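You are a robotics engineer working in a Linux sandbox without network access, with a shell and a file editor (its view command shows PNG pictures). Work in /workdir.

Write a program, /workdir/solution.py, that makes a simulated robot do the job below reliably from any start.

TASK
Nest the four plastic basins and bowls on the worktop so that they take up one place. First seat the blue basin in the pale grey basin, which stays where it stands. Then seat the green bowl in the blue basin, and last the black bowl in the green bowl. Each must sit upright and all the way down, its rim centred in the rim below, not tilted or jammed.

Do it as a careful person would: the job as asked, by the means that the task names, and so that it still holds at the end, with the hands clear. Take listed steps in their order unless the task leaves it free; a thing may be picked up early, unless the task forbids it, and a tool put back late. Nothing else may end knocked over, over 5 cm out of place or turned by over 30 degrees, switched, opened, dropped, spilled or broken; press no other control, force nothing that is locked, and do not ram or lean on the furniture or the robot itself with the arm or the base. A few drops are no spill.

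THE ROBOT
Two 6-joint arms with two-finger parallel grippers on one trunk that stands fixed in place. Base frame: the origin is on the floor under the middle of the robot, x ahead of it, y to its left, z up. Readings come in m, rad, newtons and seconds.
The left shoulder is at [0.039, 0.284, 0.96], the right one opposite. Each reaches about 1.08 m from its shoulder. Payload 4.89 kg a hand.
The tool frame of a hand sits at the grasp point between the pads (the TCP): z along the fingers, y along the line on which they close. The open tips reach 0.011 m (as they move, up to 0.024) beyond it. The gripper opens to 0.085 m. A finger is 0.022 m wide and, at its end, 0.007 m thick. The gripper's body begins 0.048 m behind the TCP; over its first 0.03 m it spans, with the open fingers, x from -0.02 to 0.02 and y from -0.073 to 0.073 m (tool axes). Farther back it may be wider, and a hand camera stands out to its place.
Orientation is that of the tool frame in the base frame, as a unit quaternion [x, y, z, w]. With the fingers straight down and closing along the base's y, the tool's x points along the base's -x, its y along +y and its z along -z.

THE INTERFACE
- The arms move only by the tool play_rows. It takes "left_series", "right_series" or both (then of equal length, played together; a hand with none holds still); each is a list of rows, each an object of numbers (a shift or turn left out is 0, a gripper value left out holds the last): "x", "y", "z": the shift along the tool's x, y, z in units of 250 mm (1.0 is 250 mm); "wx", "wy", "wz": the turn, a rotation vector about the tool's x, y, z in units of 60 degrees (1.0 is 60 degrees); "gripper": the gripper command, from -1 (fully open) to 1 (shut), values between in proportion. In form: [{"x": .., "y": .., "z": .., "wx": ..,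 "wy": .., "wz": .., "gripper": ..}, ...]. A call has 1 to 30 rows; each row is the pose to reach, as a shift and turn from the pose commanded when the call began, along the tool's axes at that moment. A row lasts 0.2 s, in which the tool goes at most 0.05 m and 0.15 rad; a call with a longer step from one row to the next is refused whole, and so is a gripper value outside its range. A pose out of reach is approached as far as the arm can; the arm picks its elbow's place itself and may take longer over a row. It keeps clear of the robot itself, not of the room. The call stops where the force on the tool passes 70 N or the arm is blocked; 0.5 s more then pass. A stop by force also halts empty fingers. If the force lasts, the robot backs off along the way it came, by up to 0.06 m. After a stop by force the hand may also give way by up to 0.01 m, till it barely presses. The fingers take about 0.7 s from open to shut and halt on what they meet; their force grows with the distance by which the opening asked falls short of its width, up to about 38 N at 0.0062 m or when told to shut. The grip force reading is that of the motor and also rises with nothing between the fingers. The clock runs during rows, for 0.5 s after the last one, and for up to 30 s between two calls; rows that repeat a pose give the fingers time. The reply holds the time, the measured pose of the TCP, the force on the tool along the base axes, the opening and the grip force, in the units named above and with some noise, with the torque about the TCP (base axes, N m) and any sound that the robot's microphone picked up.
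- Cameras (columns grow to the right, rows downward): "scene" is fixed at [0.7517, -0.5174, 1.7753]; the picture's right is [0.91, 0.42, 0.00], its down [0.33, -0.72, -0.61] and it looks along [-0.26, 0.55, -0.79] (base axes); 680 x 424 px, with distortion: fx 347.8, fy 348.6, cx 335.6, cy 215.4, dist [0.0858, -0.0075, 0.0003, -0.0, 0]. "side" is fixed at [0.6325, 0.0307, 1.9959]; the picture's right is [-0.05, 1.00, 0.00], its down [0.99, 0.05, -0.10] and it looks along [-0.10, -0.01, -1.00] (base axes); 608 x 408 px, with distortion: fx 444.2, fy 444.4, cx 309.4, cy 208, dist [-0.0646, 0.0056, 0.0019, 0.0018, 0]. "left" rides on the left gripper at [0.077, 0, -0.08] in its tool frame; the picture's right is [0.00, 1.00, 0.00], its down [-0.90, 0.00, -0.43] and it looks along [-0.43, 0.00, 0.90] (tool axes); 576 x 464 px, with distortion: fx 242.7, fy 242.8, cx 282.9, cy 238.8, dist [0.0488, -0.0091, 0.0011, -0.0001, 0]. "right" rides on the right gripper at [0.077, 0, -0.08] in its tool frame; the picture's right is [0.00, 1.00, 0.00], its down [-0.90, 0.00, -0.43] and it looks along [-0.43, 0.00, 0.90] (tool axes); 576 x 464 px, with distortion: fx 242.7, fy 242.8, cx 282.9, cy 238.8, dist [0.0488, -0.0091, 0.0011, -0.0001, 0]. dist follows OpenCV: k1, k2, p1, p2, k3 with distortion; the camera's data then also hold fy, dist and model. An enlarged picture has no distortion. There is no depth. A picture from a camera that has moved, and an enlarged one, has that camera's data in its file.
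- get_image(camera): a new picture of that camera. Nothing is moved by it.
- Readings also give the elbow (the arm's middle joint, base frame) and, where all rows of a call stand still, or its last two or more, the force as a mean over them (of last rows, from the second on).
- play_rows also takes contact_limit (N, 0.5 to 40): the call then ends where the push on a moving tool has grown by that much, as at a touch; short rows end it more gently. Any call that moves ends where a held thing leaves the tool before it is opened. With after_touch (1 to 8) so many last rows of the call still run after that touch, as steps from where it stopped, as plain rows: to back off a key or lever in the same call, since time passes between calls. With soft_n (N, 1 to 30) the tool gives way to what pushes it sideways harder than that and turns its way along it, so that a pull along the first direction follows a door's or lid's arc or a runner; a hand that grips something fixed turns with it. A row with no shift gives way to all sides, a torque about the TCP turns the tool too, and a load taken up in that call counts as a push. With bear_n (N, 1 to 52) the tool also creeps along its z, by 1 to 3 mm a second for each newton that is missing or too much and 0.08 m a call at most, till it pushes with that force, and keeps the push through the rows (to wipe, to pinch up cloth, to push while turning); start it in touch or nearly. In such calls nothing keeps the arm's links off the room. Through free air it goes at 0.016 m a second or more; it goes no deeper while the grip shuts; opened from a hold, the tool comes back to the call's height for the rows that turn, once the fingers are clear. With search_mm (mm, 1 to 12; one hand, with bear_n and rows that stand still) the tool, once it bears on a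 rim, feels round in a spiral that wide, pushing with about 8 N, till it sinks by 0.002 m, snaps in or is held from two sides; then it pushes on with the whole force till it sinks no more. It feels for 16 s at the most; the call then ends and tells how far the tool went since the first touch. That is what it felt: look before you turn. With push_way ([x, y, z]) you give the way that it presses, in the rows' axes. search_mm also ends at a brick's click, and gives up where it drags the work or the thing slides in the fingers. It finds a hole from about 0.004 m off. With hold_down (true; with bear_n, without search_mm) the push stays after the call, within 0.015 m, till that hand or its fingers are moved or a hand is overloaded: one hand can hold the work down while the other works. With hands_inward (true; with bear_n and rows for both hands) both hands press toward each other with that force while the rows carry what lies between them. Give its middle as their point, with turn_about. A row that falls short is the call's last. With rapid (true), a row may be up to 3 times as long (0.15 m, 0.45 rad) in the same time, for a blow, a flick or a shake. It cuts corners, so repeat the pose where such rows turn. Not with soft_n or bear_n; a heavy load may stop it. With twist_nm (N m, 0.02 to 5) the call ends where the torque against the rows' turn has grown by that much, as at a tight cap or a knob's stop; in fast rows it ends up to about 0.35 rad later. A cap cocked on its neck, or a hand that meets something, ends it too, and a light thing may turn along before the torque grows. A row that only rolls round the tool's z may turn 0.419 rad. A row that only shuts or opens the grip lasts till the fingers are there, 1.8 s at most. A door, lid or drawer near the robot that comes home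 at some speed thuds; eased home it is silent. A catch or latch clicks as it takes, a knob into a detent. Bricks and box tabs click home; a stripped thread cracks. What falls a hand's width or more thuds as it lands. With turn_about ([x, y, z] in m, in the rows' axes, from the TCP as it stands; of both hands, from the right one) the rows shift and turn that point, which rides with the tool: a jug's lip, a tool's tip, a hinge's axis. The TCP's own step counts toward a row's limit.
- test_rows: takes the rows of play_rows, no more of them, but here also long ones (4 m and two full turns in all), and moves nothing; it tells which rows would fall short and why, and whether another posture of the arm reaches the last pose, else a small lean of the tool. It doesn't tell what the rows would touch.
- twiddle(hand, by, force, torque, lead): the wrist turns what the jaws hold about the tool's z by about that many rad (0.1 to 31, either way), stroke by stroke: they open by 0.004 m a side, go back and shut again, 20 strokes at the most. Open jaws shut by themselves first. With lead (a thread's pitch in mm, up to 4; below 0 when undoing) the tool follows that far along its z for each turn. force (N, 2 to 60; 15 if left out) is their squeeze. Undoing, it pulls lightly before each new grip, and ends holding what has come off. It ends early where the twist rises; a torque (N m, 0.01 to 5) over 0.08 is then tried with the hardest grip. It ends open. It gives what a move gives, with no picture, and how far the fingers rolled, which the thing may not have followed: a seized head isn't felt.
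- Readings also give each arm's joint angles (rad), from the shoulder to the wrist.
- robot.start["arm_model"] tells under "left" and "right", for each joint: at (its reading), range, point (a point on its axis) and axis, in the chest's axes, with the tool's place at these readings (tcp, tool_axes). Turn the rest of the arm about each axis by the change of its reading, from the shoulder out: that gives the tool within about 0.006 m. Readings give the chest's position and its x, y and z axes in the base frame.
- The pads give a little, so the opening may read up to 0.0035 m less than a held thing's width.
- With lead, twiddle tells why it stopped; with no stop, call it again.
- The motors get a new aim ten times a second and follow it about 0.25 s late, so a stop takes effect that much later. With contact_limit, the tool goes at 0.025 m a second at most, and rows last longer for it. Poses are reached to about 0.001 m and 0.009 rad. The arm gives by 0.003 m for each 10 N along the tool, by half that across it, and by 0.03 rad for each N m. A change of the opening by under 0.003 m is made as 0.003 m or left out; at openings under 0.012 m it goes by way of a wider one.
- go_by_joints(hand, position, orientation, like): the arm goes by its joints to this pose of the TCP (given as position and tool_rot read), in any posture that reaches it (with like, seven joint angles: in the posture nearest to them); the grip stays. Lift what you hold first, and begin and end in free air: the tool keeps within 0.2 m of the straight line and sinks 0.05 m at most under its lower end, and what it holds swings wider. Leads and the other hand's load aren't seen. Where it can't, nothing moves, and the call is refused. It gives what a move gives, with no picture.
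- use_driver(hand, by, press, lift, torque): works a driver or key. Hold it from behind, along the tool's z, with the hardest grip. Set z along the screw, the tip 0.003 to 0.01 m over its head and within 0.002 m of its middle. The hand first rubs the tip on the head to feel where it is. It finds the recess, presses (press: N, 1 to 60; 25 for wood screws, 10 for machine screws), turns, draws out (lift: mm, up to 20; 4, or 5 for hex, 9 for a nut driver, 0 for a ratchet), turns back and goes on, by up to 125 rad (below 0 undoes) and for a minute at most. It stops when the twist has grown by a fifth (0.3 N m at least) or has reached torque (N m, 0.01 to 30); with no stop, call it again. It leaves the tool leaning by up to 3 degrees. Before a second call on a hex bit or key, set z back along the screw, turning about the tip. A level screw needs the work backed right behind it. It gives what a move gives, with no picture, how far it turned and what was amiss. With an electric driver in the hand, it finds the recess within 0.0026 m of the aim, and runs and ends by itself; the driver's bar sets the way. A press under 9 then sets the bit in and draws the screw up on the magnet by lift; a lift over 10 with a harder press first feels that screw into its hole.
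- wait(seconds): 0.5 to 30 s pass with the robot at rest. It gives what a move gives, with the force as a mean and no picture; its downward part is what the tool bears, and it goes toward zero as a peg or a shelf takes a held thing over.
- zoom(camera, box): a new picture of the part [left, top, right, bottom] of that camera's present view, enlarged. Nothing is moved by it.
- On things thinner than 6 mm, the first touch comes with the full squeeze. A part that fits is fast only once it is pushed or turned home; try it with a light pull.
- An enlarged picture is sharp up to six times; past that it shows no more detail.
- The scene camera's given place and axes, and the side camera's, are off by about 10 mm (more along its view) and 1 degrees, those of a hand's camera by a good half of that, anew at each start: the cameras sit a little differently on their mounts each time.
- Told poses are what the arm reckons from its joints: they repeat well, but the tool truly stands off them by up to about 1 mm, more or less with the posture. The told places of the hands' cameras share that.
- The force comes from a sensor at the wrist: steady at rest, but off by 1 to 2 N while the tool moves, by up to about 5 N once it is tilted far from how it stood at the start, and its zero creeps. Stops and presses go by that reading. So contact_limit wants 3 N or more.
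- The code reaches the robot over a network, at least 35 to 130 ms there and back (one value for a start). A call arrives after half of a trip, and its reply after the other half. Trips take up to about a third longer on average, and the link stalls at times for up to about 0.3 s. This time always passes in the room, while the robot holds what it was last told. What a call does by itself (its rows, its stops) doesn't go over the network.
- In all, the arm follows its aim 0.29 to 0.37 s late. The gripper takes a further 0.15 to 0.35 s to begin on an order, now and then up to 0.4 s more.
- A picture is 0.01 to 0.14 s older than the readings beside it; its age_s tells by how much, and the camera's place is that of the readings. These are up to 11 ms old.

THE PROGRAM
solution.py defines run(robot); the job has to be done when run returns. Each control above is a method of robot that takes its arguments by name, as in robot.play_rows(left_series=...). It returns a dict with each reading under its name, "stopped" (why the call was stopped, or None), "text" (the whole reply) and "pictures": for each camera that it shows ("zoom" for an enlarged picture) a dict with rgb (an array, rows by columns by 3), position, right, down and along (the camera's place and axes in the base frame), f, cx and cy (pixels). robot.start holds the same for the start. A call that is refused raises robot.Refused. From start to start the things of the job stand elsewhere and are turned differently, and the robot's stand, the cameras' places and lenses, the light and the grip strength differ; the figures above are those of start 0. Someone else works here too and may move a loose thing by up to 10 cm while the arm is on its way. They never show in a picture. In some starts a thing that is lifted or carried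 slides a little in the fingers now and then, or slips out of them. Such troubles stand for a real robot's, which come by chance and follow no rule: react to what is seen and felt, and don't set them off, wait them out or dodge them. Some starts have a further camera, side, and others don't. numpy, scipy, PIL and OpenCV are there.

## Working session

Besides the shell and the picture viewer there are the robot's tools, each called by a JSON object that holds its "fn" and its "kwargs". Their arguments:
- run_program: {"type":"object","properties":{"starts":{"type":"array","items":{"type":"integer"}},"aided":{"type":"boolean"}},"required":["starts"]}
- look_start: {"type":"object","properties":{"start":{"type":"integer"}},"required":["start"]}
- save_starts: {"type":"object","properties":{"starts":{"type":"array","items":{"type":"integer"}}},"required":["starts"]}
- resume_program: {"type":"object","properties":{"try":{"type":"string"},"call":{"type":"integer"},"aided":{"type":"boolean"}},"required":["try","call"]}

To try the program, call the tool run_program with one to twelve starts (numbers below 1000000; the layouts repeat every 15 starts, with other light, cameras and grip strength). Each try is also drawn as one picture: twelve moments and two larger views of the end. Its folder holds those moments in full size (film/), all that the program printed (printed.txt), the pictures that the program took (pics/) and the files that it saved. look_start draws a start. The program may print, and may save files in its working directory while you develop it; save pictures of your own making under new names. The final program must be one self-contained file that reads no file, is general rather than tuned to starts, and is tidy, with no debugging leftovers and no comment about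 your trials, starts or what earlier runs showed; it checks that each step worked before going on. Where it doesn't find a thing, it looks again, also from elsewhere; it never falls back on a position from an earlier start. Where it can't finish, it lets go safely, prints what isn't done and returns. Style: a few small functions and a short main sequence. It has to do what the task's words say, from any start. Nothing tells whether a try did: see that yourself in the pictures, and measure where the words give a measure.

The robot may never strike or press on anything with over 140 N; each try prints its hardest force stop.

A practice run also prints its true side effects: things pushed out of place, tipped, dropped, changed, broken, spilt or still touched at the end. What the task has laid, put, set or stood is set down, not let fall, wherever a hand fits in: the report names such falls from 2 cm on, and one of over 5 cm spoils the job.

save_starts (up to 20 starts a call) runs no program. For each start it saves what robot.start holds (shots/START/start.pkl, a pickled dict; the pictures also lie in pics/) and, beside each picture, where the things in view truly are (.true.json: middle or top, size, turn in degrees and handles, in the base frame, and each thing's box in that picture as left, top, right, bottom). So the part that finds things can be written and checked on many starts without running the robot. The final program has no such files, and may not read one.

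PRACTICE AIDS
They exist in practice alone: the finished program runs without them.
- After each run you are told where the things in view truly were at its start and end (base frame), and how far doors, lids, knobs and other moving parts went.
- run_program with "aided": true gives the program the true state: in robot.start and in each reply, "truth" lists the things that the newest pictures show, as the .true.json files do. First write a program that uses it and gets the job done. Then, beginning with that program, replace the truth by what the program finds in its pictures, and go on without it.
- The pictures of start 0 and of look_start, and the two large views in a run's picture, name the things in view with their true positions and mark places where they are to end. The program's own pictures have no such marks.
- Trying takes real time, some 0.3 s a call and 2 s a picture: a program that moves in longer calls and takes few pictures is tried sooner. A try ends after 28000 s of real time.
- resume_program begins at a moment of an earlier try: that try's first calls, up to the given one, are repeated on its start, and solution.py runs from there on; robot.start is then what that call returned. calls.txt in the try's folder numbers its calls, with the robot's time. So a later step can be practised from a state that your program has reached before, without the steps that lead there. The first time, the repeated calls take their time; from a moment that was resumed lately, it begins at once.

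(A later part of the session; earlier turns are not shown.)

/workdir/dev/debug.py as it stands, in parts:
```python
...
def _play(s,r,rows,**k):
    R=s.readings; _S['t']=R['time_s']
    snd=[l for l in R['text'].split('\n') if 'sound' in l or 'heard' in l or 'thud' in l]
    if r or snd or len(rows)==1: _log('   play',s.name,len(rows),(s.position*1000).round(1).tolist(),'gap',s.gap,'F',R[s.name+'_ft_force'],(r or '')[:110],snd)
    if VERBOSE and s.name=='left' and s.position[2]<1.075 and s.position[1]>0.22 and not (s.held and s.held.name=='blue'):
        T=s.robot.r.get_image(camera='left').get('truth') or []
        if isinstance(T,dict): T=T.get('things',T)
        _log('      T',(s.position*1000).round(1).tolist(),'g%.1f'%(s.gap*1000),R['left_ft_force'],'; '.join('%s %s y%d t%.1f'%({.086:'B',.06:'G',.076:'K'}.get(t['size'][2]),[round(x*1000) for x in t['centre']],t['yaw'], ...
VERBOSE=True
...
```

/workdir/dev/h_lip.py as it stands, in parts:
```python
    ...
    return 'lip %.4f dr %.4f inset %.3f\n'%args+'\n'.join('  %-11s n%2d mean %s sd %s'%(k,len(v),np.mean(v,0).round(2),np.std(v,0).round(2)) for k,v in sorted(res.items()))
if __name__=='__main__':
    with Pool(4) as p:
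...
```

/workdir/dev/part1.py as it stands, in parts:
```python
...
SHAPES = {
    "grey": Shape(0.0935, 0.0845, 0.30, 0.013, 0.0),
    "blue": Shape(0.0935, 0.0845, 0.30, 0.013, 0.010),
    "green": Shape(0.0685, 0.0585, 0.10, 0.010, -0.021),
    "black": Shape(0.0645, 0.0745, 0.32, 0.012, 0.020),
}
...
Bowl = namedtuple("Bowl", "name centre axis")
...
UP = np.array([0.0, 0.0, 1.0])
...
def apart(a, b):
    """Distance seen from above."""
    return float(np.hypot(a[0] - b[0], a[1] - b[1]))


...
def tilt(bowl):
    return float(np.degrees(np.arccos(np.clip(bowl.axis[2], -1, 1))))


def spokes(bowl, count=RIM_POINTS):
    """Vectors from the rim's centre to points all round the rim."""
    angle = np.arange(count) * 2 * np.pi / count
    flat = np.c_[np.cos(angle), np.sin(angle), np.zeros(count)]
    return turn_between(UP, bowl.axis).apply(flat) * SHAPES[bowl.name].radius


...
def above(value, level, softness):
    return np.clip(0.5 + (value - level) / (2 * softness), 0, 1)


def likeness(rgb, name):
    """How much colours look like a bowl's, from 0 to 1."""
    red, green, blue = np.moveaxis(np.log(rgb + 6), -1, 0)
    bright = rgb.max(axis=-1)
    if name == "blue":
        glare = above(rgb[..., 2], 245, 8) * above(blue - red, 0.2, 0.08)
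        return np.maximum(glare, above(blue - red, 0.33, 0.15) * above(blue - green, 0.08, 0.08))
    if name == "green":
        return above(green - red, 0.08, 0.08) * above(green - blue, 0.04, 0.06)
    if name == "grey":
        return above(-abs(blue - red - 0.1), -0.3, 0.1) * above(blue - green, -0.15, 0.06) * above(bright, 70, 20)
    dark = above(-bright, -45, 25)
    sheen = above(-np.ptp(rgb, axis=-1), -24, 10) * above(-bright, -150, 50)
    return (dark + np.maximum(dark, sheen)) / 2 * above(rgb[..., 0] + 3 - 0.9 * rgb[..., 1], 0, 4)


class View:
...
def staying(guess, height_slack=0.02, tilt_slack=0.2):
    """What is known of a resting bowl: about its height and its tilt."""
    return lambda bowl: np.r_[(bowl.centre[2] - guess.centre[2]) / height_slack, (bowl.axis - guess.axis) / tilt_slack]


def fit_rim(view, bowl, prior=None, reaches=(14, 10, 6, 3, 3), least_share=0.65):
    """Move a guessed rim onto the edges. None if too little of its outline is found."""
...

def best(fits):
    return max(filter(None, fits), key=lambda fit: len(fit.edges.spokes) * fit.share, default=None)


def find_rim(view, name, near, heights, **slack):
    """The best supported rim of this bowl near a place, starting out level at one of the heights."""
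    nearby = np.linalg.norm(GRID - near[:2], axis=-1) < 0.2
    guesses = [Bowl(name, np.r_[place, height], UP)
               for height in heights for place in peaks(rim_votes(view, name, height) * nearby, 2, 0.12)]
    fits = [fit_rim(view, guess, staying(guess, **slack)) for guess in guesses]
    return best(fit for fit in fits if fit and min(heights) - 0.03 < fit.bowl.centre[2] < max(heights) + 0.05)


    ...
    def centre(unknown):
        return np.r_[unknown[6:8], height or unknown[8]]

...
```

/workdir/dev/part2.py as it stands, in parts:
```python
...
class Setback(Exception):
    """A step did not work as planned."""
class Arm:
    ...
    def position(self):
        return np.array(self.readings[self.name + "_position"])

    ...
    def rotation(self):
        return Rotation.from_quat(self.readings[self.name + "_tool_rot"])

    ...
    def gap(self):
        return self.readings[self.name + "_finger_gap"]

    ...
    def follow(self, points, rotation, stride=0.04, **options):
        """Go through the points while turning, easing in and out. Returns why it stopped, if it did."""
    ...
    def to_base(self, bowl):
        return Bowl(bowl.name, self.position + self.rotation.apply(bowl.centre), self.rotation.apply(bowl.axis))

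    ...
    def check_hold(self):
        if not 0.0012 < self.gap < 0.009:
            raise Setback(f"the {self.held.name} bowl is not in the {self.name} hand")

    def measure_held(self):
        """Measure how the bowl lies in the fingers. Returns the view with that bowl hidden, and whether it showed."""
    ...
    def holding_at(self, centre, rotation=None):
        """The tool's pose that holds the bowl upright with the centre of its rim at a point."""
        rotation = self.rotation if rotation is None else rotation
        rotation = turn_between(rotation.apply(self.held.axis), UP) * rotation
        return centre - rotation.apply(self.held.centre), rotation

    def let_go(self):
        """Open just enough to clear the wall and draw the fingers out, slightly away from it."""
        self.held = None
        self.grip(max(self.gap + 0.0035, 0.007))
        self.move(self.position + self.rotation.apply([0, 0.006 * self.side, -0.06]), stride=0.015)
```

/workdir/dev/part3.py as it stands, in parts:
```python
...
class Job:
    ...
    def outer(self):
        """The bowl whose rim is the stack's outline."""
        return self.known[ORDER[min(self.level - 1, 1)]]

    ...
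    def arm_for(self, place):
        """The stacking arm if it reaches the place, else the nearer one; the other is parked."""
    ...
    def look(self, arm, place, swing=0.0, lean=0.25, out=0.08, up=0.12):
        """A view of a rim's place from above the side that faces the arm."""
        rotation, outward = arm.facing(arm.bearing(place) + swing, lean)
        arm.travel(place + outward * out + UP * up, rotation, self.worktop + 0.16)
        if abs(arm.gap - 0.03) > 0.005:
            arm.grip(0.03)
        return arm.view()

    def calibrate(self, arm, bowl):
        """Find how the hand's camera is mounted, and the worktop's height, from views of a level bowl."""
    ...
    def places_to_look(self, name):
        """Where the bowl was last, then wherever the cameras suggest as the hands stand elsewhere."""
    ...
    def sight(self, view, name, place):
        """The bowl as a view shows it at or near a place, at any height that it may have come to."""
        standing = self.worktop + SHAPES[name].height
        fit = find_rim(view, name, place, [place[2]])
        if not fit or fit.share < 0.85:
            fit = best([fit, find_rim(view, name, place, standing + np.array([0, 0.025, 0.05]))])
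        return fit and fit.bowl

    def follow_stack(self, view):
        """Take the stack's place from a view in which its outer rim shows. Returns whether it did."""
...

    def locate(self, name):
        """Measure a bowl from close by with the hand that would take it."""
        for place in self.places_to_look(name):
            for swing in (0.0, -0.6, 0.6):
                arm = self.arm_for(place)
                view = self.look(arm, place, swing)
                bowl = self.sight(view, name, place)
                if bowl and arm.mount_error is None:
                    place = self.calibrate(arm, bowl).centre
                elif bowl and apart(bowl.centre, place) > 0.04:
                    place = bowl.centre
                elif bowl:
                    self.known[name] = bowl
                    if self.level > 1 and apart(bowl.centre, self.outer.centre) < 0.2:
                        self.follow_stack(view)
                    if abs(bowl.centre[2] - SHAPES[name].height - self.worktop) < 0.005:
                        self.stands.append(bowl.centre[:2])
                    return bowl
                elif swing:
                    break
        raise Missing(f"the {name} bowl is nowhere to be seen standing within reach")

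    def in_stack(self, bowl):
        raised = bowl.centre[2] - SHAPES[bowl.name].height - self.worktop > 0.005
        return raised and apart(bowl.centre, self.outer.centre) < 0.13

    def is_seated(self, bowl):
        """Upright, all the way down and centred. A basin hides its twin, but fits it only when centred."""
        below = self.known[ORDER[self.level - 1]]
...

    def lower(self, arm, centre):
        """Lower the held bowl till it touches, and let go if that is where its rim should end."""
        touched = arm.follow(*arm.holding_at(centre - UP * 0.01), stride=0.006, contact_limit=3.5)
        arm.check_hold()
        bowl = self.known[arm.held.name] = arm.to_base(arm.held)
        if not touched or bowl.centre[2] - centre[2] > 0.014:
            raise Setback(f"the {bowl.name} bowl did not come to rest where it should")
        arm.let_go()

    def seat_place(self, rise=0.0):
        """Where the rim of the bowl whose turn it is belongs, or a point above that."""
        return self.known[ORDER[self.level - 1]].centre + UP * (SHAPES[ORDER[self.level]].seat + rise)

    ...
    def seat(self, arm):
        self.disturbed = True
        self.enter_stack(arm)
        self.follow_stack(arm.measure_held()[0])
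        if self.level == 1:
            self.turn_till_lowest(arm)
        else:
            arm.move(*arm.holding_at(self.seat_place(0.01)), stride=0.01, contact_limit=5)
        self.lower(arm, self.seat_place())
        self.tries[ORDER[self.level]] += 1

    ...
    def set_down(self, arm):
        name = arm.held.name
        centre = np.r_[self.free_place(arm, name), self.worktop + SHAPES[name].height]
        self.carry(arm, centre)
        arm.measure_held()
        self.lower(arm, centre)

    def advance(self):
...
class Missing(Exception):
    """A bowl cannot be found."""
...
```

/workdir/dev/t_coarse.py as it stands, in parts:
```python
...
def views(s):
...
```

```bash
cd /workdir/dev; python3 - <<'E'
s=open('part1.py').read()
s=s.replace('''        return above(green - red, 0.08, 0.08) * above(green - blue, 0.04, 0.06)
''','''        glare = above(rgb[..., 1], 243, 8) * above(green - red, 0.05, 0.04)
        return np.maximum(glare, above(green - red, 0.08, 0.08) * above(green - blue, 0.04, 0.06))
''')
s=s.replace('''def best(fits):
    return max(filter(None, fits), key=lambda fit: len(fit.edges.spokes) * fit.share, default=None)
''','''def best(fits):
    """The best supported fit. Two tilts of a rim give the same ellipse; the smaller is preferred."""
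    return max(filter(None, fits), default=None,
               key=lambda fit: len(fit.edges.spokes) * fit.share * fit.bowl.axis[2] ** 3)
''')
s=s.replace("0.10, 0.010, -0.021","0.10, 0.010, -0.020").replace("0.32, 0.012, 0.020","0.32, 0.012, 0.019")
open('part1.py','w').write(s)
s=open('part3.py').read()
a=s.index("    def locate("); b=s.index("    def in_stack(")
s=s[:a]+'''    def locate(self, name):
        """Measure a bowl from close by with the hand that would take it. A tilt must show from two sides."""
        for place in self.places_to_look(name):
            earlier = None
            for swing in (0.0, -0.6, 0.6, 0.0):
                arm = self.arm_for(place)
                view = self.look(arm, place, swing)
                bowl = self.sight(view, name, place)
                if bowl and arm.mount_error is None:
                    place = self.calibrate(arm, bowl).centre
                elif bowl and apart(bowl.centre, place) > 0.04:
                    place = bowl.centre
                elif bowl and (tilt(bowl) < 3.5 or earlier and alike(bowl, earlier)):
                    return self.note(bowl, view)
                elif swing and not (bowl or earlier):
                    break
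                earlier = bowl or earlier
        raise Missing(f"the {name} bowl is nowhere to be seen standing within reach")

    def note(self, bowl, view):
        self.known[bowl.name] = bowl
        if self.level > 1 and apart(bowl.centre, self.outer.centre) < 0.2:
            self.follow_stack(view)
        if abs(bowl.centre[2] - SHAPES[bowl.name].height - self.worktop) < 0.005:
            self.stands.append(bowl.centre[:2])
        return bowl

'''+s[b:]
a=s.index("    def lower("); b=s.index("    def seat_place(")
s=s[:a]+'''    def lower(self, arm, centre, beyond):
        """Lower the held bowl's rim to a point, or that much beyond, and let go there or where it touches."""
        arm.follow(*arm.holding_at(centre - UP * beyond), stride=0.005, contact_limit=3)
        arm.check_hold()
        bowl = self.known[arm.held.name] = arm.to_base(arm.held)
        if not -0.008 < bowl.centre[2] - centre[2] < 0.012:
            raise Setback(f"the {bowl.name} bowl did not come to rest where it should")
        arm.let_go()

'''+s[b:]
s=s.replace("self.lower(arm, self.seat_place())","self.lower(arm, self.seat_place(), 0)").replace("        self.lower(arm, centre)\n","        self.lower(arm, centre, 0.01)\n")
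open('part3.py','w').write(s)
s=open('part1.py').read()
s=s.replace('''def spokes(''','''def alike(a, b):
    return np.linalg.norm(a.centre - b.centre) < 0.008 and np.linalg.norm(a.axis - b.axis) < 0.09


def spokes(''',1)
open('part1.py','w').write(s)
E
cat > h_eval.py <<'E'
"""re-fit all located / held views of logged runs under the present vision code"""
import pickle,glob,sys,numpy as np
src=open('part1.py').read()+open('part2.py').read()+open('part3.py').read()
exec(src)
from multiprocessing import Pool
BASE={'grey':.086,'blue':.086,'green':.06,'black':.076}
def things(T):
    T=T.get('things',T) if isinstance(T,dict) else T
    return [t for t in T if 'centre' in t and 'size' in t and ('bowl' in t['name'] or 'basin' in t['name'])]
class FA(Arm):
    def __init__(s,v,gain):
        m=v[4]; s.name=m['hand']; s.mount_error=v[2]; s.held=m['held'] and Bowl(*m['held'])
        s.pic=dict(v[1]); s.pic['rgb']=np.clip(v[1]['rgb']*np.array(gain),0,255).astype(np.uint8)
        s.readings={s.name+'_position':m['pos'],s.name+'_tool_rot':m['quat'],s.name+'_finger_gap':m['gap']}
    def view(s,p=None): return Arm.view(s,s.pic)
def one(a):
    d,gain=a; out=[]
    J=Job.__new__(Job); J.worktop=0.9
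    for v in pickle.load(open(d,'rb')):
        m=v[4]
        if not m or not v[2].any() or not m['truth']: continue
        A=FA(v,gain); name=m['held'][0] if m['held'] else v[3][0][0][0]
        C=[t for t in things(m['truth']) if abs(t['size'][2]-BASE[name])<.002]
        if not C: continue
        if m['held']:
            if not .0012<m['gap']<.009: continue
            _,ok=A.measure_held(); b=ok and A.to_base(A.held); ref=A.to_base(A.held).centre; kind='held'
        else:
            ref=v[3][0][0][1]
            kind='near' if m['pos'][2]-ref[2]<0.09 else 'look'
            if m['pos'][2]>1.25: continue
        tr=min(C,key=lambda t:np.linalg.norm(np.array(t['centre'])+[0,0,BASE[name]/2]-ref)); rim=np.array(tr['centre'])+[0,0,BASE[name]/2-.0015]
        if np.linalg.norm(rim-ref)>0.1: continue
        if kind=='look': b=J.sight(A.view(),name,rim+[.003,-.002,.003])
        if kind=='near':
            g=Bowl(name,rim+[.001,0,.001],UP); f=fit_rim(A.view(),g,staying(g,.001,.01),least_share=.5); b=f and f.bowl
        tt=np.degrees((tr['foot_top_z'][1]-tr['foot_top_z'][0]-tr['size'][2])/tr['size'][0])
        e=b and np.r_[(b.centre-b.axis*(BASE[name]/2-.0015)-tr['centre'])*1000,tilt(b)-tt]
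        stack=kind!='held' and tr['foot_top_z'][0]>.905
        out.append((d.split('/')[2],v[0],kind+('S' if stack else ''),name,None if not b else e))
    return out
if __name__=='__main__':
    gain=eval(sys.argv[2]) if len(sys.argv)>2 else 1
    D=[d for p in sys.argv[1].split(',') for d in sorted(glob.glob('../runs/%s/views.pkl'%p))]
    with Pool(2) as p: R=sum(p.map(one,[(d,gain) for d in D]),[])
    for k in sorted({r[2:4] for r in R}):
        X=[r for r in R if r[2:4]==k]; good=lambda e:e is not None and np.hypot(*e[:2])<3 and abs(e[2])<5 and abs(e[3])<2
        E=np.array([r[4] for r in X if good(r[4])]).reshape(-1,4)
        print('%-6s %-5s n%3d'%(*k,len(X)),'mean',E.mean(0).round(1),'sd',E.std(0).round(1),'BAD',[(r[0][1:].replace('_start','/'),round(r[1],1),None if r[4] is None else r[4].round(1).tolist()) for r in X if not good(r[4])][:6])
E
time python3 h_eval.py '009*,010*'
```

```text
held   black n 15 mean [ 0.3 -0.2 -0.1 -0.1] sd [0.6 0.6 1.  0.3] BAD []
held   blue  n 26 mean [ 0.2  0.  -0.4 -0.1] sd [0.5 0.4 0.9 0.2] BAD []
held   green n 23 mean [-0.1  0.1  0.6 -0.2] sd [0.5 0.6 1.5 0.4] BAD [('09/52', 253.5, [0.8, 1.9, 5.4, -0.2]), ('09/52', 259.2, [-0.3, 1.6, 5.6, -0.3]), ('10/52', 159.1, None)]
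look   black n  6 mean [ 0.3 -0.4 -0.6  0.4] sd [0.7 0.4 1.6 0.1] BAD []
look   blue  n 10 mean [ 0.6 -0.  -0.7  0.5] sd [0.3 0.3 0.9 0.2] BAD []
look   green n 26 mean [ 0.5 -0.1  0.8  0.3] sd [0.4 1.  2.4 0.1] BAD []
look   grey  n  8 mean [-0.1  0.1 -0.1  0.2] sd [0.3 0.1 0.8 0.1] BAD []
lookS  black n  4 mean [ 0.8 -0.1 -1.4  0. ] sd [0.7 0.4 1.  0.5] BAD []
lookS  blue  n  7 mean [ 0.6  0.2 -1.5  0.6] sd [0.4 0.4 0.7 0.2] BAD []
lookS  green n 44 mean [ 0.4  0.3 -1.  -1. ] sd [0.3 0.3 0.4 0.5] BAD [('10/52', 317.8, [17.1, 16.9, -21.2, 50.8])]
near   black n  6 mean [ 0.  -0.2 -0.2  0.2] sd [0.7 0.5 1.1 0.1] BAD []
near   blue  n  8 mean [ 0.3 -0.1 -0.6  0.2] sd [0.3 0.3 0.7 0.1] BAD []
near   green n 24 mean [0.4 0.  1.1 0.3] sd [0.6 0.8 2.1 0.2] BAD []
nearS  black n  1 mean [-0.6 -0.7 -0.4 -1. ] sd [0. 0. 0. 0.] BAD []
nearS  green n  1 mean [nan nan nan nan] sd [nan nan nan nan] BAD [('10/52', 293.6, [0.4, -0.3, -0.6, -2.2])]/workdir/dev/h_eval.py:49: RuntimeWarning: Mean of empty slice.
  print('%-6s %-5s n%3d'%(*k,len(X)),'mean',E.mean(0).round(1),'sd',E.std(0).round(1),'BAD',[(r[0][1:].replace('_start','/'),round(r[1],1),None if r[4] is None else r[4].round(1).tolist()) for r in X if not good(r[4])][:6])
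numpy/_core/_methods.py:136: RuntimeWarning: invalid value encountered in divide
  ret = um.true_divide(
numpy/_core/_methods.py:222: RuntimeWarning: Degrees of freedom <= 0 for slice
  ret = _var(a, axis=axis, dtype=dtype, out=out, ddof=ddof,
numpy/_core/_methods.py:180: RuntimeWarning: invalid value encountered in divide
  arrmean = um.true_divide(arrmean, div, out=arrmean,
numpy/_core/_methods.py:211: RuntimeWarning: invalid value encountered in divide
  ret = um.true_divide(

real	0m9.845s
user	0m14.577s
sys	0m0.539s
```

```bash
cd /workdir/dev; python3 - <<'E'
s=open('part1.py').read()
s=s.replace('''    return best(fit for fit in fits if fit and min(heights) - 0.03 < fit.bowl.centre[2] < max(heights) + 0.05)''','''    return best(fit for fit in fits if fit and tilt(fit.bowl) < 45
                and min(heights) - 0.03 < fit.bowl.centre[2] < max(heights) + 0.05)''')
open('part1.py','w').write(s)
E
cat > summ.py <<'E'
import sys,glob,re
for d in sorted(glob.glob('../runs/%s*'%sys.argv[1])):
    L=open(d+'/log.txt').read().split('\n')
    print('==',d.split('/')[-1],L[-2].strip())
    for l in L:
        if re.search(r'probe|SEATED|Trying|Stopping|held False|stack False|Not done|thud|leaves|left the',l): print('  ',l[:150].strip())
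    T=[l for l in L if '  T ' in l and ' G ' in l]
    G=[l for l in T if ' K ' not in l]
    for l in G[-1:]+T[-1:]: print('   T',re.sub(r' y-?\d+','',l[l.index('] B')+2:] if '] B' in l else l))
E
cat part1.py part2.py part3.py debug.py > ../solution.py; python3 -c "import ast;ast.parse(open('../solution.py').read())"
```

```text
(no output)
```

{"fn": "run_program", "kwargs": {"starts": [35,36,41,17,51,49,34,38], "aided": true}}

```text
start 35: the program ran to its end; ended at 257 s after 148 calls; force stops 0; side effects: none; picture: runs/011_start35/film.png
truly, at the start (base frame, m): mixing basin middle [0.718, 0.041, 0.943], turned 110.0 degrees; mixing basin top [0.748, 0.334, 0.904], turned 22.0 degrees; plastic bowl middle [0.709, -0.371, 0.93], turned -42.0 degrees; mixing basin top [0.718, 0.041, 0.904], turned 110.0 degrees; plastic bowl middle [0.768, -0.575, 0.938], turned 89.0 degrees; mint bowl top [0.709, -0.371, 0.904], turned -42.0 degrees
truly, at the end (base frame, m): mixing basin middle [0.75, 0.335, 0.953], turned 113.0 degrees; mixing basin top [0.75, 0.335, 0.904], turned 23.0 degrees; plastic bowl middle [0.75, 0.335, 0.946], turned 8.0 degrees; mixing basin top [0.75, 0.335, 0.914], turned 113.0 degrees; plastic bowl middle [0.75, 0.335, 0.958], turned 159.0 degrees; mint bowl top [0.75, 0.335, 0.92], turned 8.0 degrees
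truly, parts that move: top left kitchen bench drawer slides from 0 (shut) to 635 (open) mm: 0 at the start, 0 to 0 on the way, 0 at the end; left hot plate heat dial turns from 210 (shut) to 0 (open) degrees: 210 at the start, 210 to 210 on the way, 210 at the end; kettle switch turns from 0 (shut) to 14 (open) degrees: 0 at the start, 0 to 0 on the way, 0 at the end
The blue bowl is seated.
The green bowl is seated.
The black bowl is seated.

start 36: the program ran to its end; ended at 221 s after 131 calls; force stops 0; side effects: none; picture: runs/011_start36/film.png
truly, at the start (base frame, m): mixing basin middle [0.748, 0.122, 0.943], turned 107.0 degrees; mixing basin top [0.746, 0.387, 0.904], turned -59.0 degrees; plastic bowl middle [0.667, -0.079, 0.93], turned -90.0 degrees; mixing basin top [0.748, 0.122, 0.904], turned 107.0 degrees; plastic bowl middle [0.723, -0.267, 0.938], turned -86.0 degrees; mint bowl top [0.667, -0.079, 0.904], turned -90.0 degrees
truly, at the end (base frame, m): mixing basin middle [0.747, 0.387, 0.953], turned 122.0 degrees; mixing basin top [0.747, 0.387, 0.904], turned -58.0 degrees; plastic bowl middle [0.747, 0.387, 0.946], turned -48.0 degrees; mixing basin top [0.747, 0.387, 0.914], turned 122.0 degrees; plastic bowl middle [0.748, 0.387, 0.957], turned -41.0 degrees; mint bowl top [0.748, 0.387, 0.919], turned -48.0 degrees
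truly, parts that move: top left kitchen bench drawer slides from 0 (shut) to 635 (open) mm: 0 at the start, 0 to 0 on the way, 0 at the end
The blue bowl is seated.
The green bowl is seated.
The black bowl is seated.

start 41: the program ran to its end; ended at 226 s after 131 calls; force stops 0; side effects: none; picture: runs/011_start41/film.png
truly, at the start (base frame, m): mixing basin middle [0.667, 0.17, 0.943], turned 149.0 degrees; mixing basin top [0.646, 0.416, 0.904], turned 179.0 degrees; plastic bowl middle [0.655, -0.059, 0.93], turned 85.0 degrees; mixing basin top [0.667, 0.17, 0.904], turned 149.0 degrees; plastic bowl middle [0.732, -0.478, 0.938], turned 105.0 degrees; mint bowl top [0.655, -0.059, 0.904], turned 85.0 degrees; mixing basin middle [0.646, 0.416, 0.943], turned 179.0 degrees
truly, at the end (base frame, m): mixing basin middle [0.649, 0.416, 0.953], turned 179.0 degrees; mixing basin top [0.649, 0.416, 0.904], turned 179.0 degrees; plastic bowl middle [0.649, 0.416, 0.946], turned 127.0 degrees; mixing basin top [0.649, 0.416, 0.914], turned 179.0 degrees; plastic bowl middle [0.648, 0.416, 0.958], turned 174.0 degrees; mint bowl top [0.648, 0.416, 0.92], turned 127.0 degrees; mixing basin middle [0.649, 0.416, 0.943], turned 179.0 degrees
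truly, parts that move: top left kitchen bench drawer slides from 0 (shut) to 635 (open) mm: 0 at the start, 0 to 0 on the way, 0 at the end; left hot plate heat dial turns from 210 (shut) to 0 (open) degrees: 210 at the start, 210 to 210 on the way, 210 at the end; kettle switch turns from 0 (shut) to 14 (open) degrees: 0 at the start, 0 to 0 on the way, 0 at the end; kettle lid turns from 0 (shut) to 82 (open) degrees: -0 at the start, -0 to -0 on the way, -0 at the end
The blue bowl is seated.
The green bowl is seated.
The black bowl is seated.

start 17: the program ran to its end; ended at 232 s after 142 calls; force stops 0; side effects: none; picture: runs/011_start17/film.png
truly, at the start (base frame, m): mixing basin middle [0.61, 0.142, 0.943], turned 101.0 degrees; mixing basin top [0.638, 0.434, 0.904], turned 72.0 degrees; plastic bowl middle [0.664, -0.068, 0.93], turned -5.0 degrees; mixing basin top [0.61, 0.142, 0.904], turned 101.0 degrees; plastic bowl middle [0.629, -0.383, 0.938], turned 118.0 degrees; mint bowl top [0.664, -0.068, 0.904], turned -5.0 degrees
truly, at the end (base frame, m): mixing basin middle [0.639, 0.441, 0.953], turned 136.0 degrees; mixing basin top [0.639, 0.441, 0.904], turned 76.0 degrees; plastic bowl middle [0.639, 0.441, 0.946], turned 44.0 degrees; mixing basin top [0.639, 0.441, 0.914], turned 136.0 degrees; plastic bowl middle [0.639, 0.442, 0.957], turned 167.0 degrees; mint bowl top [0.639, 0.441, 0.919], turned 44.0 degrees; mixing basin middle [0.639, 0.441, 0.943], turned 76.0 degrees
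truly, parts that move: top left kitchen bench drawer slides from 0 (shut) to 635 (open) mm: 0 at the start, 0 to 0 on the way, 0 at the end; kettle switch turns from 0 (shut) to 14 (open) degrees: 0 at the start, 0 to 0 on the way, 0 at the end; left hot plate heat dial turns from 210 (shut) to 0 (open) degrees: 210 at the start, 210 to 210 on the way, 210 at the end
The blue bowl is seated.
The green bowl is seated.
Trying again: the black bowl is not in the left hand
The black bowl is seated.

start 51: the program ran to its end; ended at 220 s after 131 calls; force stops 0; side effects: none; picture: runs/011_start51/film.png
truly, at the start (base frame, m): mixing basin middle [0.748, 0.122, 0.943], turned 107.0 degrees; mixing basin top [0.746, 0.387, 0.904], turned -59.0 degrees; plastic bowl middle [0.667, -0.079, 0.93], turned -90.0 degrees; mixing basin top [0.748, 0.122, 0.904], turned 107.0 degrees; plastic bowl middle [0.723, -0.267, 0.938], turned -86.0 degrees; mint bowl top [0.667, -0.079, 0.904], turned -90.0 degrees
truly, at the end (base frame, m): mixing basin middle [0.745, 0.386, 0.953], turned 121.0 degrees; mixing basin top [0.745, 0.386, 0.904], turned -59.0 degrees; plastic bowl middle [0.745, 0.386, 0.946], turned -48.0 degrees; mixing basin top [0.745, 0.386, 0.914], turned 121.0 degrees; plastic bowl middle [0.745, 0.386, 0.957], turned -38.0 degrees; mint bowl top [0.746, 0.386, 0.919], turned -48.0 degrees
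truly, parts that move: top left kitchen bench drawer slides from 0 (shut) to 635 (open) mm: 0 at the start, 0 to 0 on the way, 0 at the end
The blue bowl is seated.
The green bowl is seated.
The black bowl is seated.

start 49: the program ran to its end; ended at 230 s after 133 calls; force stops 0; side effects: none; picture: runs/011_start49/film.png
truly, at the start (base frame, m): mixing basin middle [0.743, 0.132, 0.943], turned -176.0 degrees; mixing basin top [0.709, 0.381, 0.904], turned 51.0 degrees; plastic bowl middle [0.718, -0.129, 0.93], turned -169.0 degrees; mixing basin top [0.743, 0.132, 0.904], turned -176.0 degrees; plastic bowl middle [0.737, -0.444, 0.938], turned 100.0 degrees; mint bowl top [0.718, -0.129, 0.904], turned -169.0 degrees
truly, at the end (base frame, m): mixing basin middle [0.712, 0.382, 0.953], turned -158.0 degrees; mixing basin top [0.712, 0.382, 0.904], turned 52.0 degrees; plastic bowl middle [0.712, 0.382, 0.946], turned -138.0 degrees; mixing basin top [0.712, 0.382, 0.914], turned -158.0 degrees; plastic bowl middle [0.712, 0.382, 0.957], turned 162.0 degrees; mint bowl top [0.713, 0.382, 0.919], turned -138.0 degrees
truly, parts that move: top left kitchen bench drawer slides from 0 (shut) to 635 (open) mm: 0 at the start, 0 to 0 on the way, 0 at the end; kettle switch turns from 0 (shut) to 14 (open) degrees: 0 at the start, 0 to 0 on the way, 0 at the end; left hot plate heat dial turns from 210 (shut) to 0 (open) degrees: 210 at the start, 210 to 210 on the way, 210 at the end
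The blue bowl is seated.
The green bowl is seated.
The black bowl is seated.

start 34: the program ran to its end; ended at 236 s after 133 calls; force stops 0; side effects: none; picture: runs/011_start34/film.png
truly, at the start (base frame, m): mixing basin middle [0.743, 0.132, 0.943], turned -176.0 degrees; mixing basin top [0.709, 0.381, 0.904], turned 51.0 degrees; plastic bowl middle [0.718, -0.129, 0.93], turned -169.0 degrees; mixing basin top [0.743, 0.132, 0.904], turned -176.0 degrees; plastic bowl middle [0.737, -0.444, 0.938], turned 100.0 degrees; mint bowl top [0.718, -0.129, 0.904], turned -169.0 degrees
truly, at the end (base frame, m): mixing basin middle [0.709, 0.381, 0.953], turned -159.0 degrees; mixing basin top [0.709, 0.381, 0.904], turned 51.0 degrees; plastic bowl middle [0.709, 0.381, 0.946], turned -138.0 degrees; mixing basin top [0.709, 0.381, 0.914], turned -159.0 degrees; plastic bowl middle [0.707, 0.381, 0.957], turned 161.0 degrees; mint bowl top [0.71, 0.382, 0.92], turned -138.0 degrees
truly, parts that move: top left kitchen bench drawer slides from 0 (shut) to 635 (open) mm: 0 at the start, 0 to 0 on the way, 0 at the end; kettle switch turns from 0 (shut) to 14 (open) degrees: 0 at the start, 0 to 0 on the way, 0 at the end; left hot plate heat dial turns from 210 (shut) to 0 (open) degrees: 210 at the start, 210 to 210 on the way, 210 at the end
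The blue bowl is seated.
The green bowl is seated.
The black bowl is seated.

start 38: the program ran to its end; ended at 472 s after 290 calls; force stops 0; side effects: none; picture: runs/011_start38/film.png
truly, at the start (base frame, m): mixing basin middle [0.659, 0.061, 0.943], turned 174.0 degrees; mixing basin top [0.666, 0.306, 0.904], turned -177.0 degrees; plastic bowl middle [0.646, -0.194, 0.93], turned -18.0 degrees; mixing basin top [0.659, 0.061, 0.904], turned 174.0 degrees; plastic bowl middle [0.703, -0.391, 0.938], turned -161.0 degrees; mint bowl top [0.646, -0.194, 0.904], turned -18.0 degrees; mixing basin middle [0.666, 0.306, 0.943], turned -177.0 degrees
truly, at the end (base frame, m): mixing basin middle [0.69, 0.343, 0.953], turned 157.0 degrees; mixing basin top [0.69, 0.343, 0.904], turned 157.0 degrees; plastic bowl middle [0.69, 0.343, 0.946], turned 22.0 degrees; mixing basin top [0.69, 0.343, 0.914], turned 157.0 degrees; plastic bowl middle [0.693, 0.342, 0.958], turned -89.0 degrees; mint bowl top [0.69, 0.343, 0.92], turned 22.0 degrees
truly, parts that move: top left kitchen bench drawer slides from 0 (shut) to 635 (open) mm: 0 at the start, 0 to 0 on the way, 0 at the end; kettle switch turns from 0 (shut) to 14 (open) degrees: 0 at the start, 0 to 0 on the way, 0 at the end; kitchen scale tare button slides from 0 (shut) to 2 (open) mm: -0 at the start, -0 to -0 on the way, -0 at the end
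Trying again: the blue bowl is not in the left hand
Trying again: the blue bowl is not in the left hand
Trying again: the left arm did not arrive: stopped in row 6 (left hand): the force on the tool changed by as m
Trying again: the blue bowl is not in the left hand
Trying again: the blue bowl is not in the left hand
Trying again: the blue bowl is not in the left hand
Trying again: the left arm did not arrive: stopped in row 5 (left hand): the force on the tool changed by as m
Trying again: the blue bowl is not in the left hand
Trying again: the left arm did not arrive: stopped in row 6 (left hand): the force on the tool changed by as m
The blue bowl is seated.
The green bowl is seated.
Trying again: the right arm did not arrive: stopped in row 10 (right hand): the held thing left the tool; the 
Trying again: the right arm did not arrive: stopped in row 12 (right hand): the held thing left the tool; the 
The black bowl is seated.
```

```bash
cd /workdir/dev; python3 summ.py 011 | grep -v "The .* seated" | cut -c1-150 | awk '/start38/{f=1} /start41/{f=0} !f'
```

```text
== 011_start17 232.4 end cpu 4.2
   48.5  stack False grey [638.6, 434.5, 983.7] tilt 0.3  | basin [640, 433, 974] t1; basin [638, 434, 943] t0
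   74.9 probe [7.1, 5.4, 5.4, 6.9, 7.1, 8.6] -4.0
   85.5 SEATED? True blue tilt 0.7 high -1.8 off 3.2
   120.7 SEATED? True green tilt 1.6 high 1.5 off 1.5
   186.4 >> Trying again: the black bowl is not in the left hand
   227.2 SEATED? True black tilt 1.1 high -0.0 off 2.5
   T B [639, 441, 953] t-0.0; G [639, 441, 946] t2.9; B [639, 441, 943] t-0.0
   T B [639, 441, 953] t-0.0; G [639, 441, 946] t1.2; K [639, 442, 957] t1.3; B [639, 441, 943] t-0.0
== 011_start34 236.1 end cpu 3.8
   49.6  stack False grey [708.5, 381.7, 984.2] tilt 0.1  | basin [709, 381, 972] t0; basin [709, 381, 943] t0
   76.8 probe [9.2, 7.6, 6.2, 5.3, 6.4, 8.9] 1.4
   87.8 SEATED? True blue tilt 0.5 high -1.2 off 2.3
   156.0 SEATED? True green tilt 0.5 high 1.7 off 0.5
   231.0 SEATED? True black tilt 1.3 high -1.0 off 2.1
   T B [709, 381, 953] t-0.0; G [709, 382, 946] t1.6; B [709, 381, 943] t-0.0
   T B [709, 381, 953] t-0.0; G [709, 381, 946] t1.2; K [707, 381, 957] t1.3; B [709, 381, 943] t-0.0
== 011_start35 256.9 end cpu 4.6
   47.2  stack False grey [748.8, 333.7, 984.9] tilt 0.2  | basin [748, 334, 973] t0; basin [748, 334, 943] t0
   73.9 probe [4.0, 6.1, 7.9, 8.5, 5.9, 4.0] -14.9
   85.2 SEATED? True blue tilt 0.7 high -1.4 off 3.5
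   175.7 SEATED? True green tilt 1.0 high 0.8 off 1.0
   251.8 SEATED? True black tilt 1.5 high -0.2 off 0.3
   T B [750, 335, 953] t-0.0; G [750, 335, 946] t1.6; B [750, 335, 943] t-0.0
   T B [750, 335, 953] t-0.0; G [750, 335, 946] t1.2; K [750, 335, 958] t1.3; B [750, 335, 943] t-0.0
== 011_start36 220.9 end cpu 4.1
   49.4  stack False grey [746.1, 386.5, 985.0] tilt 0.1  | basin [746, 388, 974] t0; basin [746, 387, 943] t0
   76.8 probe [4.0, 4.8, 5.9, 7.7, 8.1, 6.1] -10.1
   88.3 SEATED? True blue tilt 0.4 high -1.6 off 2.8
   124.5 SEATED? True green tilt 0.1 high 1.5 off 1.0
   215.5 SEATED? True black tilt 1.9 high -1.4 off 1.2
   T B [747, 387, 953] t-0.0; G [747, 387, 946] t1.2; B [747, 387, 943] t-0.0
   T B [747, 387, 953] t-0.0; G [747, 387, 946] t0.8; K [748, 387, 957] t0.4; B [747, 387, 943] t-0.0
== 011_start41 225.6 end cpu 4.0
   49.7  stack False grey [647.8, 416.1, 985.0] tilt 0.2  | basin [647, 415, 973] t0; basin [646, 416, 943] t0
   77.3 probe [5.0, 6.8, 8.7, 8.9, 6.2, 4.0] 14.4
   88.4 SEATED? True blue tilt 0.4 high -1.6 off 2.1
   124.9 SEATED? True green tilt 0.4 high 1.5 off 1.2
   220.3 SEATED? True black tilt 1.9 high -0.5 off 1.8
   T B [649, 416, 953] t-0.0; G [648, 416, 946] t1.2; B [649, 416, 943] t-0.0
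   T B [649, 416, 953] t-0.0; G [649, 416, 946] t0.8; K [648, 416, 958] t0.4; B [649, 416, 943] t-0.0
== 011_start49 229.9 end cpu 3.6
   48.0  stack False grey [708.0, 380.3, 983.5] tilt 0.2  | basin [709, 381, 973] t0; basin [709, 381, 943] t0
   74.2 probe [8.8, 7.0, 6.4, 5.2, 6.4, 9.0] 0.9
   84.8 SEATED? True blue tilt 0.5 high -1.7 off 4.3
   151.7 SEATED? True green tilt 1.3 high 1.5 off 1.3
   224.9 SEATED? True black tilt 0.7 high -0.7 off 1.7
   T B [712, 382, 953] t-0.0; G [712, 382, 946] t1.2; B [712, 382, 943] t-0.0
   T B [712, 382, 953] t-0.0; G [712, 382, 946] t1.2; K [712, 382, 957] t1.3; B [712, 382, 943] t-0.0
== 011_start51 219.7 end cpu 3.9
   49.1  stack False grey [745.7, 387.1, 984.6] tilt 0.0  | basin [746, 387, 973] t0; basin [746, 387, 943] t0
   76.1 probe [3.4, 3.9, 5.9, 7.9, 7.8, 5.5] -10.5
   87.4 SEATED? True blue tilt 0.5 high -1.6 off 1.2
   123.6 SEATED? True green tilt 1.7 high 0.7 off 0.8
   214.6 SEATED? True black tilt 0.9 high -0.3 off 1.7
   T B [745, 386, 953] t-0.0; G [745, 386, 946] t1.2; B [745, 386, 943] t-0.0
   T B [745, 386, 953] t-0.0; G [745, 386, 946] t1.2; K [745, 386, 957] t0.4; B [745, 386, 943] t-0.0
```

```bash
cd /workdir/dev; grep -v "  T \|done$\|!!" ../runs/011_start38/log.txt | sed 's/; green \[646, -194, 930\] t0//; s/; black \[703, -391, 938\] t0//; s/| outer [^|]*//' | cut -c1-175 | head -84
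```

```text
   9.2    play left 1 [581.7, 316.0, 1104.3] gap 0.03 F [-0.2, -0.7, 0.6]  []
  20.6 calibrated left [4.4, -3.1, 0.7, -3.6, 0.1, 5.5] grey [666.7, 304.8, 986.4] tilt 0.0 top 0.9019
  25.1 located grey [666.8, 304.5, 986.2] tilt 0.4 | basin [659, 61, 943] t0; basin [666, 306, 943] t0
  28.4 located blue [660.6, 59.3, 984.9] tilt 0.0 | basin [659, 61, 943] t0; basin [666, 306, 943] t0
  35.1    play left 1 [579.3, 107.9, 996.3] gap 0.0044 F [1.2, 0.1, 1.3]  []
  36.8  held True blue [655.8, 50.9, 1014.5] tilt 1.8 mid [655.2, 52.0, 973.0] depth 15.5 y 0.9  | basin [654, 54, 971] t2; basin [666, 306, 943] t0
  41.1  held True blue [667.0, 302.6, 1094.4] tilt 1.2 mid [667.0, 303.5, 1052.9] depth 15.5 y 1.2  | basin [666, 304, 1051] t1; basin [666, 306, 943] t0
  41.1  stack True grey [667.2, 304.9, 986.2] tilt 0.4  | basin [666, 304, 1051] t1; basin [666, 306, 943] t0
  46.5  held True blue [667.5, 304.5, 1016.5] tilt 0.2 mid [667.4, 304.6, 974.9] depth 15.9 y 1.6  | basin [667, 306, 973] t0; basin [666, 306, 943] t0
  46.5  stack False grey [667.2, 304.9, 986.2] tilt 0.4  | basin [667, 306, 973] t0; basin [666, 306, 943] t0
  49.8    play left 8 [586.2, 353.1, 1012.5] gap 0.0032 F [-0.2, 0.2, 1.1] stopped in row 5 (left hand): the force on the tool changed by as much as was asked; the commanded p
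  54.0    play left 8 [582.2, 346.6, 1010.4] gap 0.0032 F [0.7, 0.0, 0.6] stopped in row 6 (left hand): the force on the tool changed by as much as was asked; the commanded po
  58.4    play left 8 [579.2, 339.1, 1008.5] gap 0.0032 F [0.4, 0.4, 1.6] stopped in row 7 (left hand): the force on the tool changed by as much as was asked; the commanded po
  62.7    play left 8 [576.8, 330.6, 1010.0] gap 0.0032 F [0.2, -0.1, 1.2] stopped in row 7 (left hand): the force on the tool changed by as much as was asked; the commanded p
  66.6    play left 8 [574.6, 323.0, 1012.6] gap 0.0032 F [0.0, 0.2, -0.4] stopped in row 6 (left hand): the force on the tool changed by as much as was asked; the commanded p
  70.7    play left 8 [573.0, 314.6, 1013.9] gap 0.0032 F [0.5, 0.2, -0.9] stopped in row 5 (left hand): the force on the tool changed by as much as was asked; the commanded p
  71.7 probe [8.1, 6.1, 4.2, 5.5, 8.4, 9.2] -2.4
  75.2    play left 6 [578.4, 337.7, 1008.7] gap 0.0032 F [0.3, 0.7, 1.2] stopped in row 6 (left hand): the force on the tool changed by as much as was asked; the commanded po
  76.7    play left 1 [578.3, 337.6, 1008.5] gap 0.0076 F [0.0, 0.7, 0.0]  []
  81.9    play left 1 [588.5, 319.2, 1120.9] gap 0.0304 F [0.6, 0.2, 0.3]  []
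  89.0 located blue [677.8, 315.6, 1002.5] tilt 28.3 | basin [655, 316, 968] t28; basin [621, 327, 964] t52
  89.0 SEATED? False blue tilt 28.3 high 6.2 off 15.1
  93.1    play left 1 [612.1, 310.3, 1117.4] gap 0.0137 F [0.4, -0.4, -0.1]  []
 102.1    play left 1 [598.3, 311.1, 1060.6] gap 0.0137 F [0.2, -1.0, 3.0]  []
 102.1 >> Trying again: the blue bowl is not in the left hand
 103.2    play left 9 [598.4, 311.2, 1060.3] gap 0.0137 F [0.7, 0.2, 0.5] stopped in row 2 (left hand): the force on the tool changed by as much as was asked; the commanded po
 104.5    play left 1 [599.3, 311.6, 1060.4] gap 0.0176 F [0.9, -0.6, -0.3]  []
 110.3    play left 1 [597.9, 326.9, 1123.7] gap 0.0296 F [1.0, 0.1, 0.6]  []
 117.4 located blue [687.0, 326.0, 1002.5] tilt 26.9 | basin [665, 323, 968] t27; basin [631, 333, 964] t51
 117.4 SEATED? False blue tilt 26.9 high 6.2 off 28.9
 121.2    play left 1 [620.9, 303.6, 1115.7] gap 0.0124 F [0.1, -0.4, 0.6]  []
 125.8    play left 1 [609.5, 304.4, 1057.7] gap 0.0111 F [0.0, -0.4, 0.8]  []
 125.8 >> Trying again: the blue bowl is not in the left hand
 126.8    play left 9 [609.3, 304.0, 1056.3] gap 0.0111 F [0.1, -0.3, -1.0] stopped in row 2 (left hand): the force on the tool changed by as much as was asked; the commanded 
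 128.3    play left 1 [609.4, 304.1, 1057.5] gap 0.0147 F [0.2, -0.3, 0.1]  []
 134.5    play left 1 [606.3, 336.4, 1124.4] gap 0.03 F [0.5, -0.2, 0.7]  []
 137.4 located blue [692.5, 313.1, 1004.4] tilt 27.8 | basin [672, 317, 968] t28; basin [640, 331, 964] t52
 137.4 SEATED? False blue tilt 27.8 high 8.1 off 26.6
 142.2    play left 1 [624.8, 304.4, 1118.5] gap 0.0128 F [0.1, 0.0, 0.2]  []
 145.6    play left 6 [614.4, 308.6, 1062.0] gap 0.0128 F [0.3, -0.2, 0.2] stopped in row 6 (left hand): the force on the tool changed by as much as was asked; the commanded p
 145.6 >> Trying again: the left arm did not arrive: stopped in row 6 (left hand): the force on the tool changed by as much as was asked; the commanded pose now lies on the ro
 149.1    play left 1 [613.6, 325.7, 1124.8] gap 0.03 F [0.1, 0.1, -0.8]  []
 152.0 located blue [696.8, 310.0, 1004.4] tilt 27.8 | basin [676, 315, 968] t28; basin [646, 332, 964] t52
 152.0 SEATED? False blue tilt 27.8 high 8.2 off 30.0
 156.9    play left 1 [627.7, 298.2, 1117.4] gap 0.0128 F [0.5, -0.3, -0.5]  []
 166.0    play left 1 [619.5, 304.1, 1058.6] gap 0.0105 F [0.3, -0.3, -1.2]  []
 166.0 >> Trying again: the blue bowl is not in the left hand
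 167.0    play left 9 [619.2, 304.2, 1057.7] gap 0.0105 F [0.3, -0.1, -1.9] stopped in row 2 (left hand): the force on the tool changed by as much as was asked; the commanded 
 168.3    play left 1 [619.3, 304.3, 1058.6] gap 0.0145 F [0.1, -0.8, 0.0]  []
 174.2    play left 1 [618.3, 324.2, 1123.8] gap 0.0304 F [0.0, -0.2, 0.9]  []
 176.9 located blue [701.6, 295.8, 1004.3] tilt 28.2 | basin [681, 305, 968] t28; basin [655, 327, 964] t52
 176.9 SEATED? False blue tilt 28.2 high 8.0 off 35.6
 181.3    play left 1 [640.0, 320.5, 1119.5] gap 0.0132 F [-0.3, -0.4, -0.3]  []
 190.5    play left 1 [629.1, 326.2, 1059.2] gap 0.0132 F [-0.4, -1.0, 1.0]  []
 190.5 >> Trying again: the blue bowl is not in the left hand
 191.5    play left 9 [629.3, 326.6, 1059.0] gap 0.0132 F [-0.3, -0.1, 1.0] stopped in row 2 (left hand): the force on the tool changed by as much as was asked; the commanded 
 192.8    play left 1 [629.1, 326.3, 1059.0] gap 0.0164 F [-0.3, -0.2, 0.2]  []
 198.6    play left 1 [623.1, 311.6, 1123.1] gap 0.0304 F [0.5, 0.1, 0.2]  []
 201.2 located blue [715.6, 300.1, 1004.2] tilt 27.9 | basin [695, 306, 968] t28; basin [666, 325, 964] t52
 201.2 SEATED? False blue tilt 27.9 high 7.9 off 48.7
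 205.8    play left 1 [649.3, 308.3, 1118.4] gap 0.0132 F [-0.3, -0.5, 0.9]  []
 214.9    play left 1 [638.1, 312.9, 1059.5] gap 0.0137 F [-1.2, -0.7, 3.3]  []
 214.9 >> Trying again: the blue bowl is not in the left hand
 216.0    play left 9 [638.8, 313.3, 1059.1] gap 0.0137 F [-0.1, -0.5, 0.0] stopped in row 2 (left hand): the force on the tool changed by as much as was asked; the commanded 
 217.6    play left 1 [638.9, 313.3, 1059.1] gap 0.0176 F [-0.1, -0.9, 0.2]  []
 223.2    play left 1 [637.1, 314.6, 1123.1] gap 0.0296 F [-0.2, -0.2, 0.3]  []
 225.8 located blue [729.4, 299.6, 1003.7] tilt 28.2 | basin [708, 307, 968] t28; basin [679, 325, 964] t52
 225.8 SEATED? False blue tilt 28.2 high 7.4 off 62.4
 230.3    play left 1 [662.6, 306.5, 1118.6] gap 0.0124 F [-0.1, -0.1, 0.3]  []
 233.3    play left 6 [654.2, 311.2, 1071.0] gap 0.0124 F [0.2, -0.5, -0.2] stopped in row 5 (left hand): the force on the tool changed by as much as was asked; the commanded 
 233.3 >> Trying again: the left arm did not arrive: stopped in row 5 (left hand): the force on the tool changed by as much as was asked; the commanded pose now lies on the ro
 236.8    play left 1 [650.8, 314.2, 1123.8] gap 0.0296 F [0.1, -0.1, 0.1]  []
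 243.7 located blue [735.0, 300.6, 1004.3] tilt 28.3 | basin [714, 306, 968] t28; basin [685, 325, 964] t52
 243.7 SEATED? False blue tilt 28.3 high 8.0 off 68.0
 248.2    play left 1 [668.5, 308.7, 1119.3] gap 0.0124 F [-0.2, -0.6, 0.4]  []
 257.3    play left 1 [657.0, 312.5, 1060.6] gap 0.0132 F [-0.6, -0.6, 3.3]  []
 257.3 >> Trying again: the blue bowl is not in the left hand
 258.3    play left 9 [658.1, 312.3, 1060.0] gap 0.0132 F [-0.6, -0.1, 0.6] stopped in row 2 (left hand): the force on the tool changed by as much as was asked; the commanded 
 259.6    play left 1 [658.2, 312.3, 1060.0] gap 0.0172 F [-0.6, 0.1, -0.6]  []
 265.3    play left 1 [656.2, 313.9, 1122.9] gap 0.03 F [0.0, 0.3, 0.2]  []
 268.0 located blue [752.7, 301.2, 1004.1] tilt 28.1 | basin [732, 307, 968] t28; basin [702, 326, 964] t52
 268.0 SEATED? False blue tilt 28.1 high 7.9 off 85.6
 272.6    play left 1 [686.2, 308.5, 1118.6] gap 0.0128 F [-0.7, -0.6, 0.1]  []
 275.9    play left 6 [676.1, 312.5, 1064.0] gap 0.0137 F [0.3, 0.1, -1.4] stopped in row 6 (left hand): the force on the tool changed by as much as was asked; the commanded p
```

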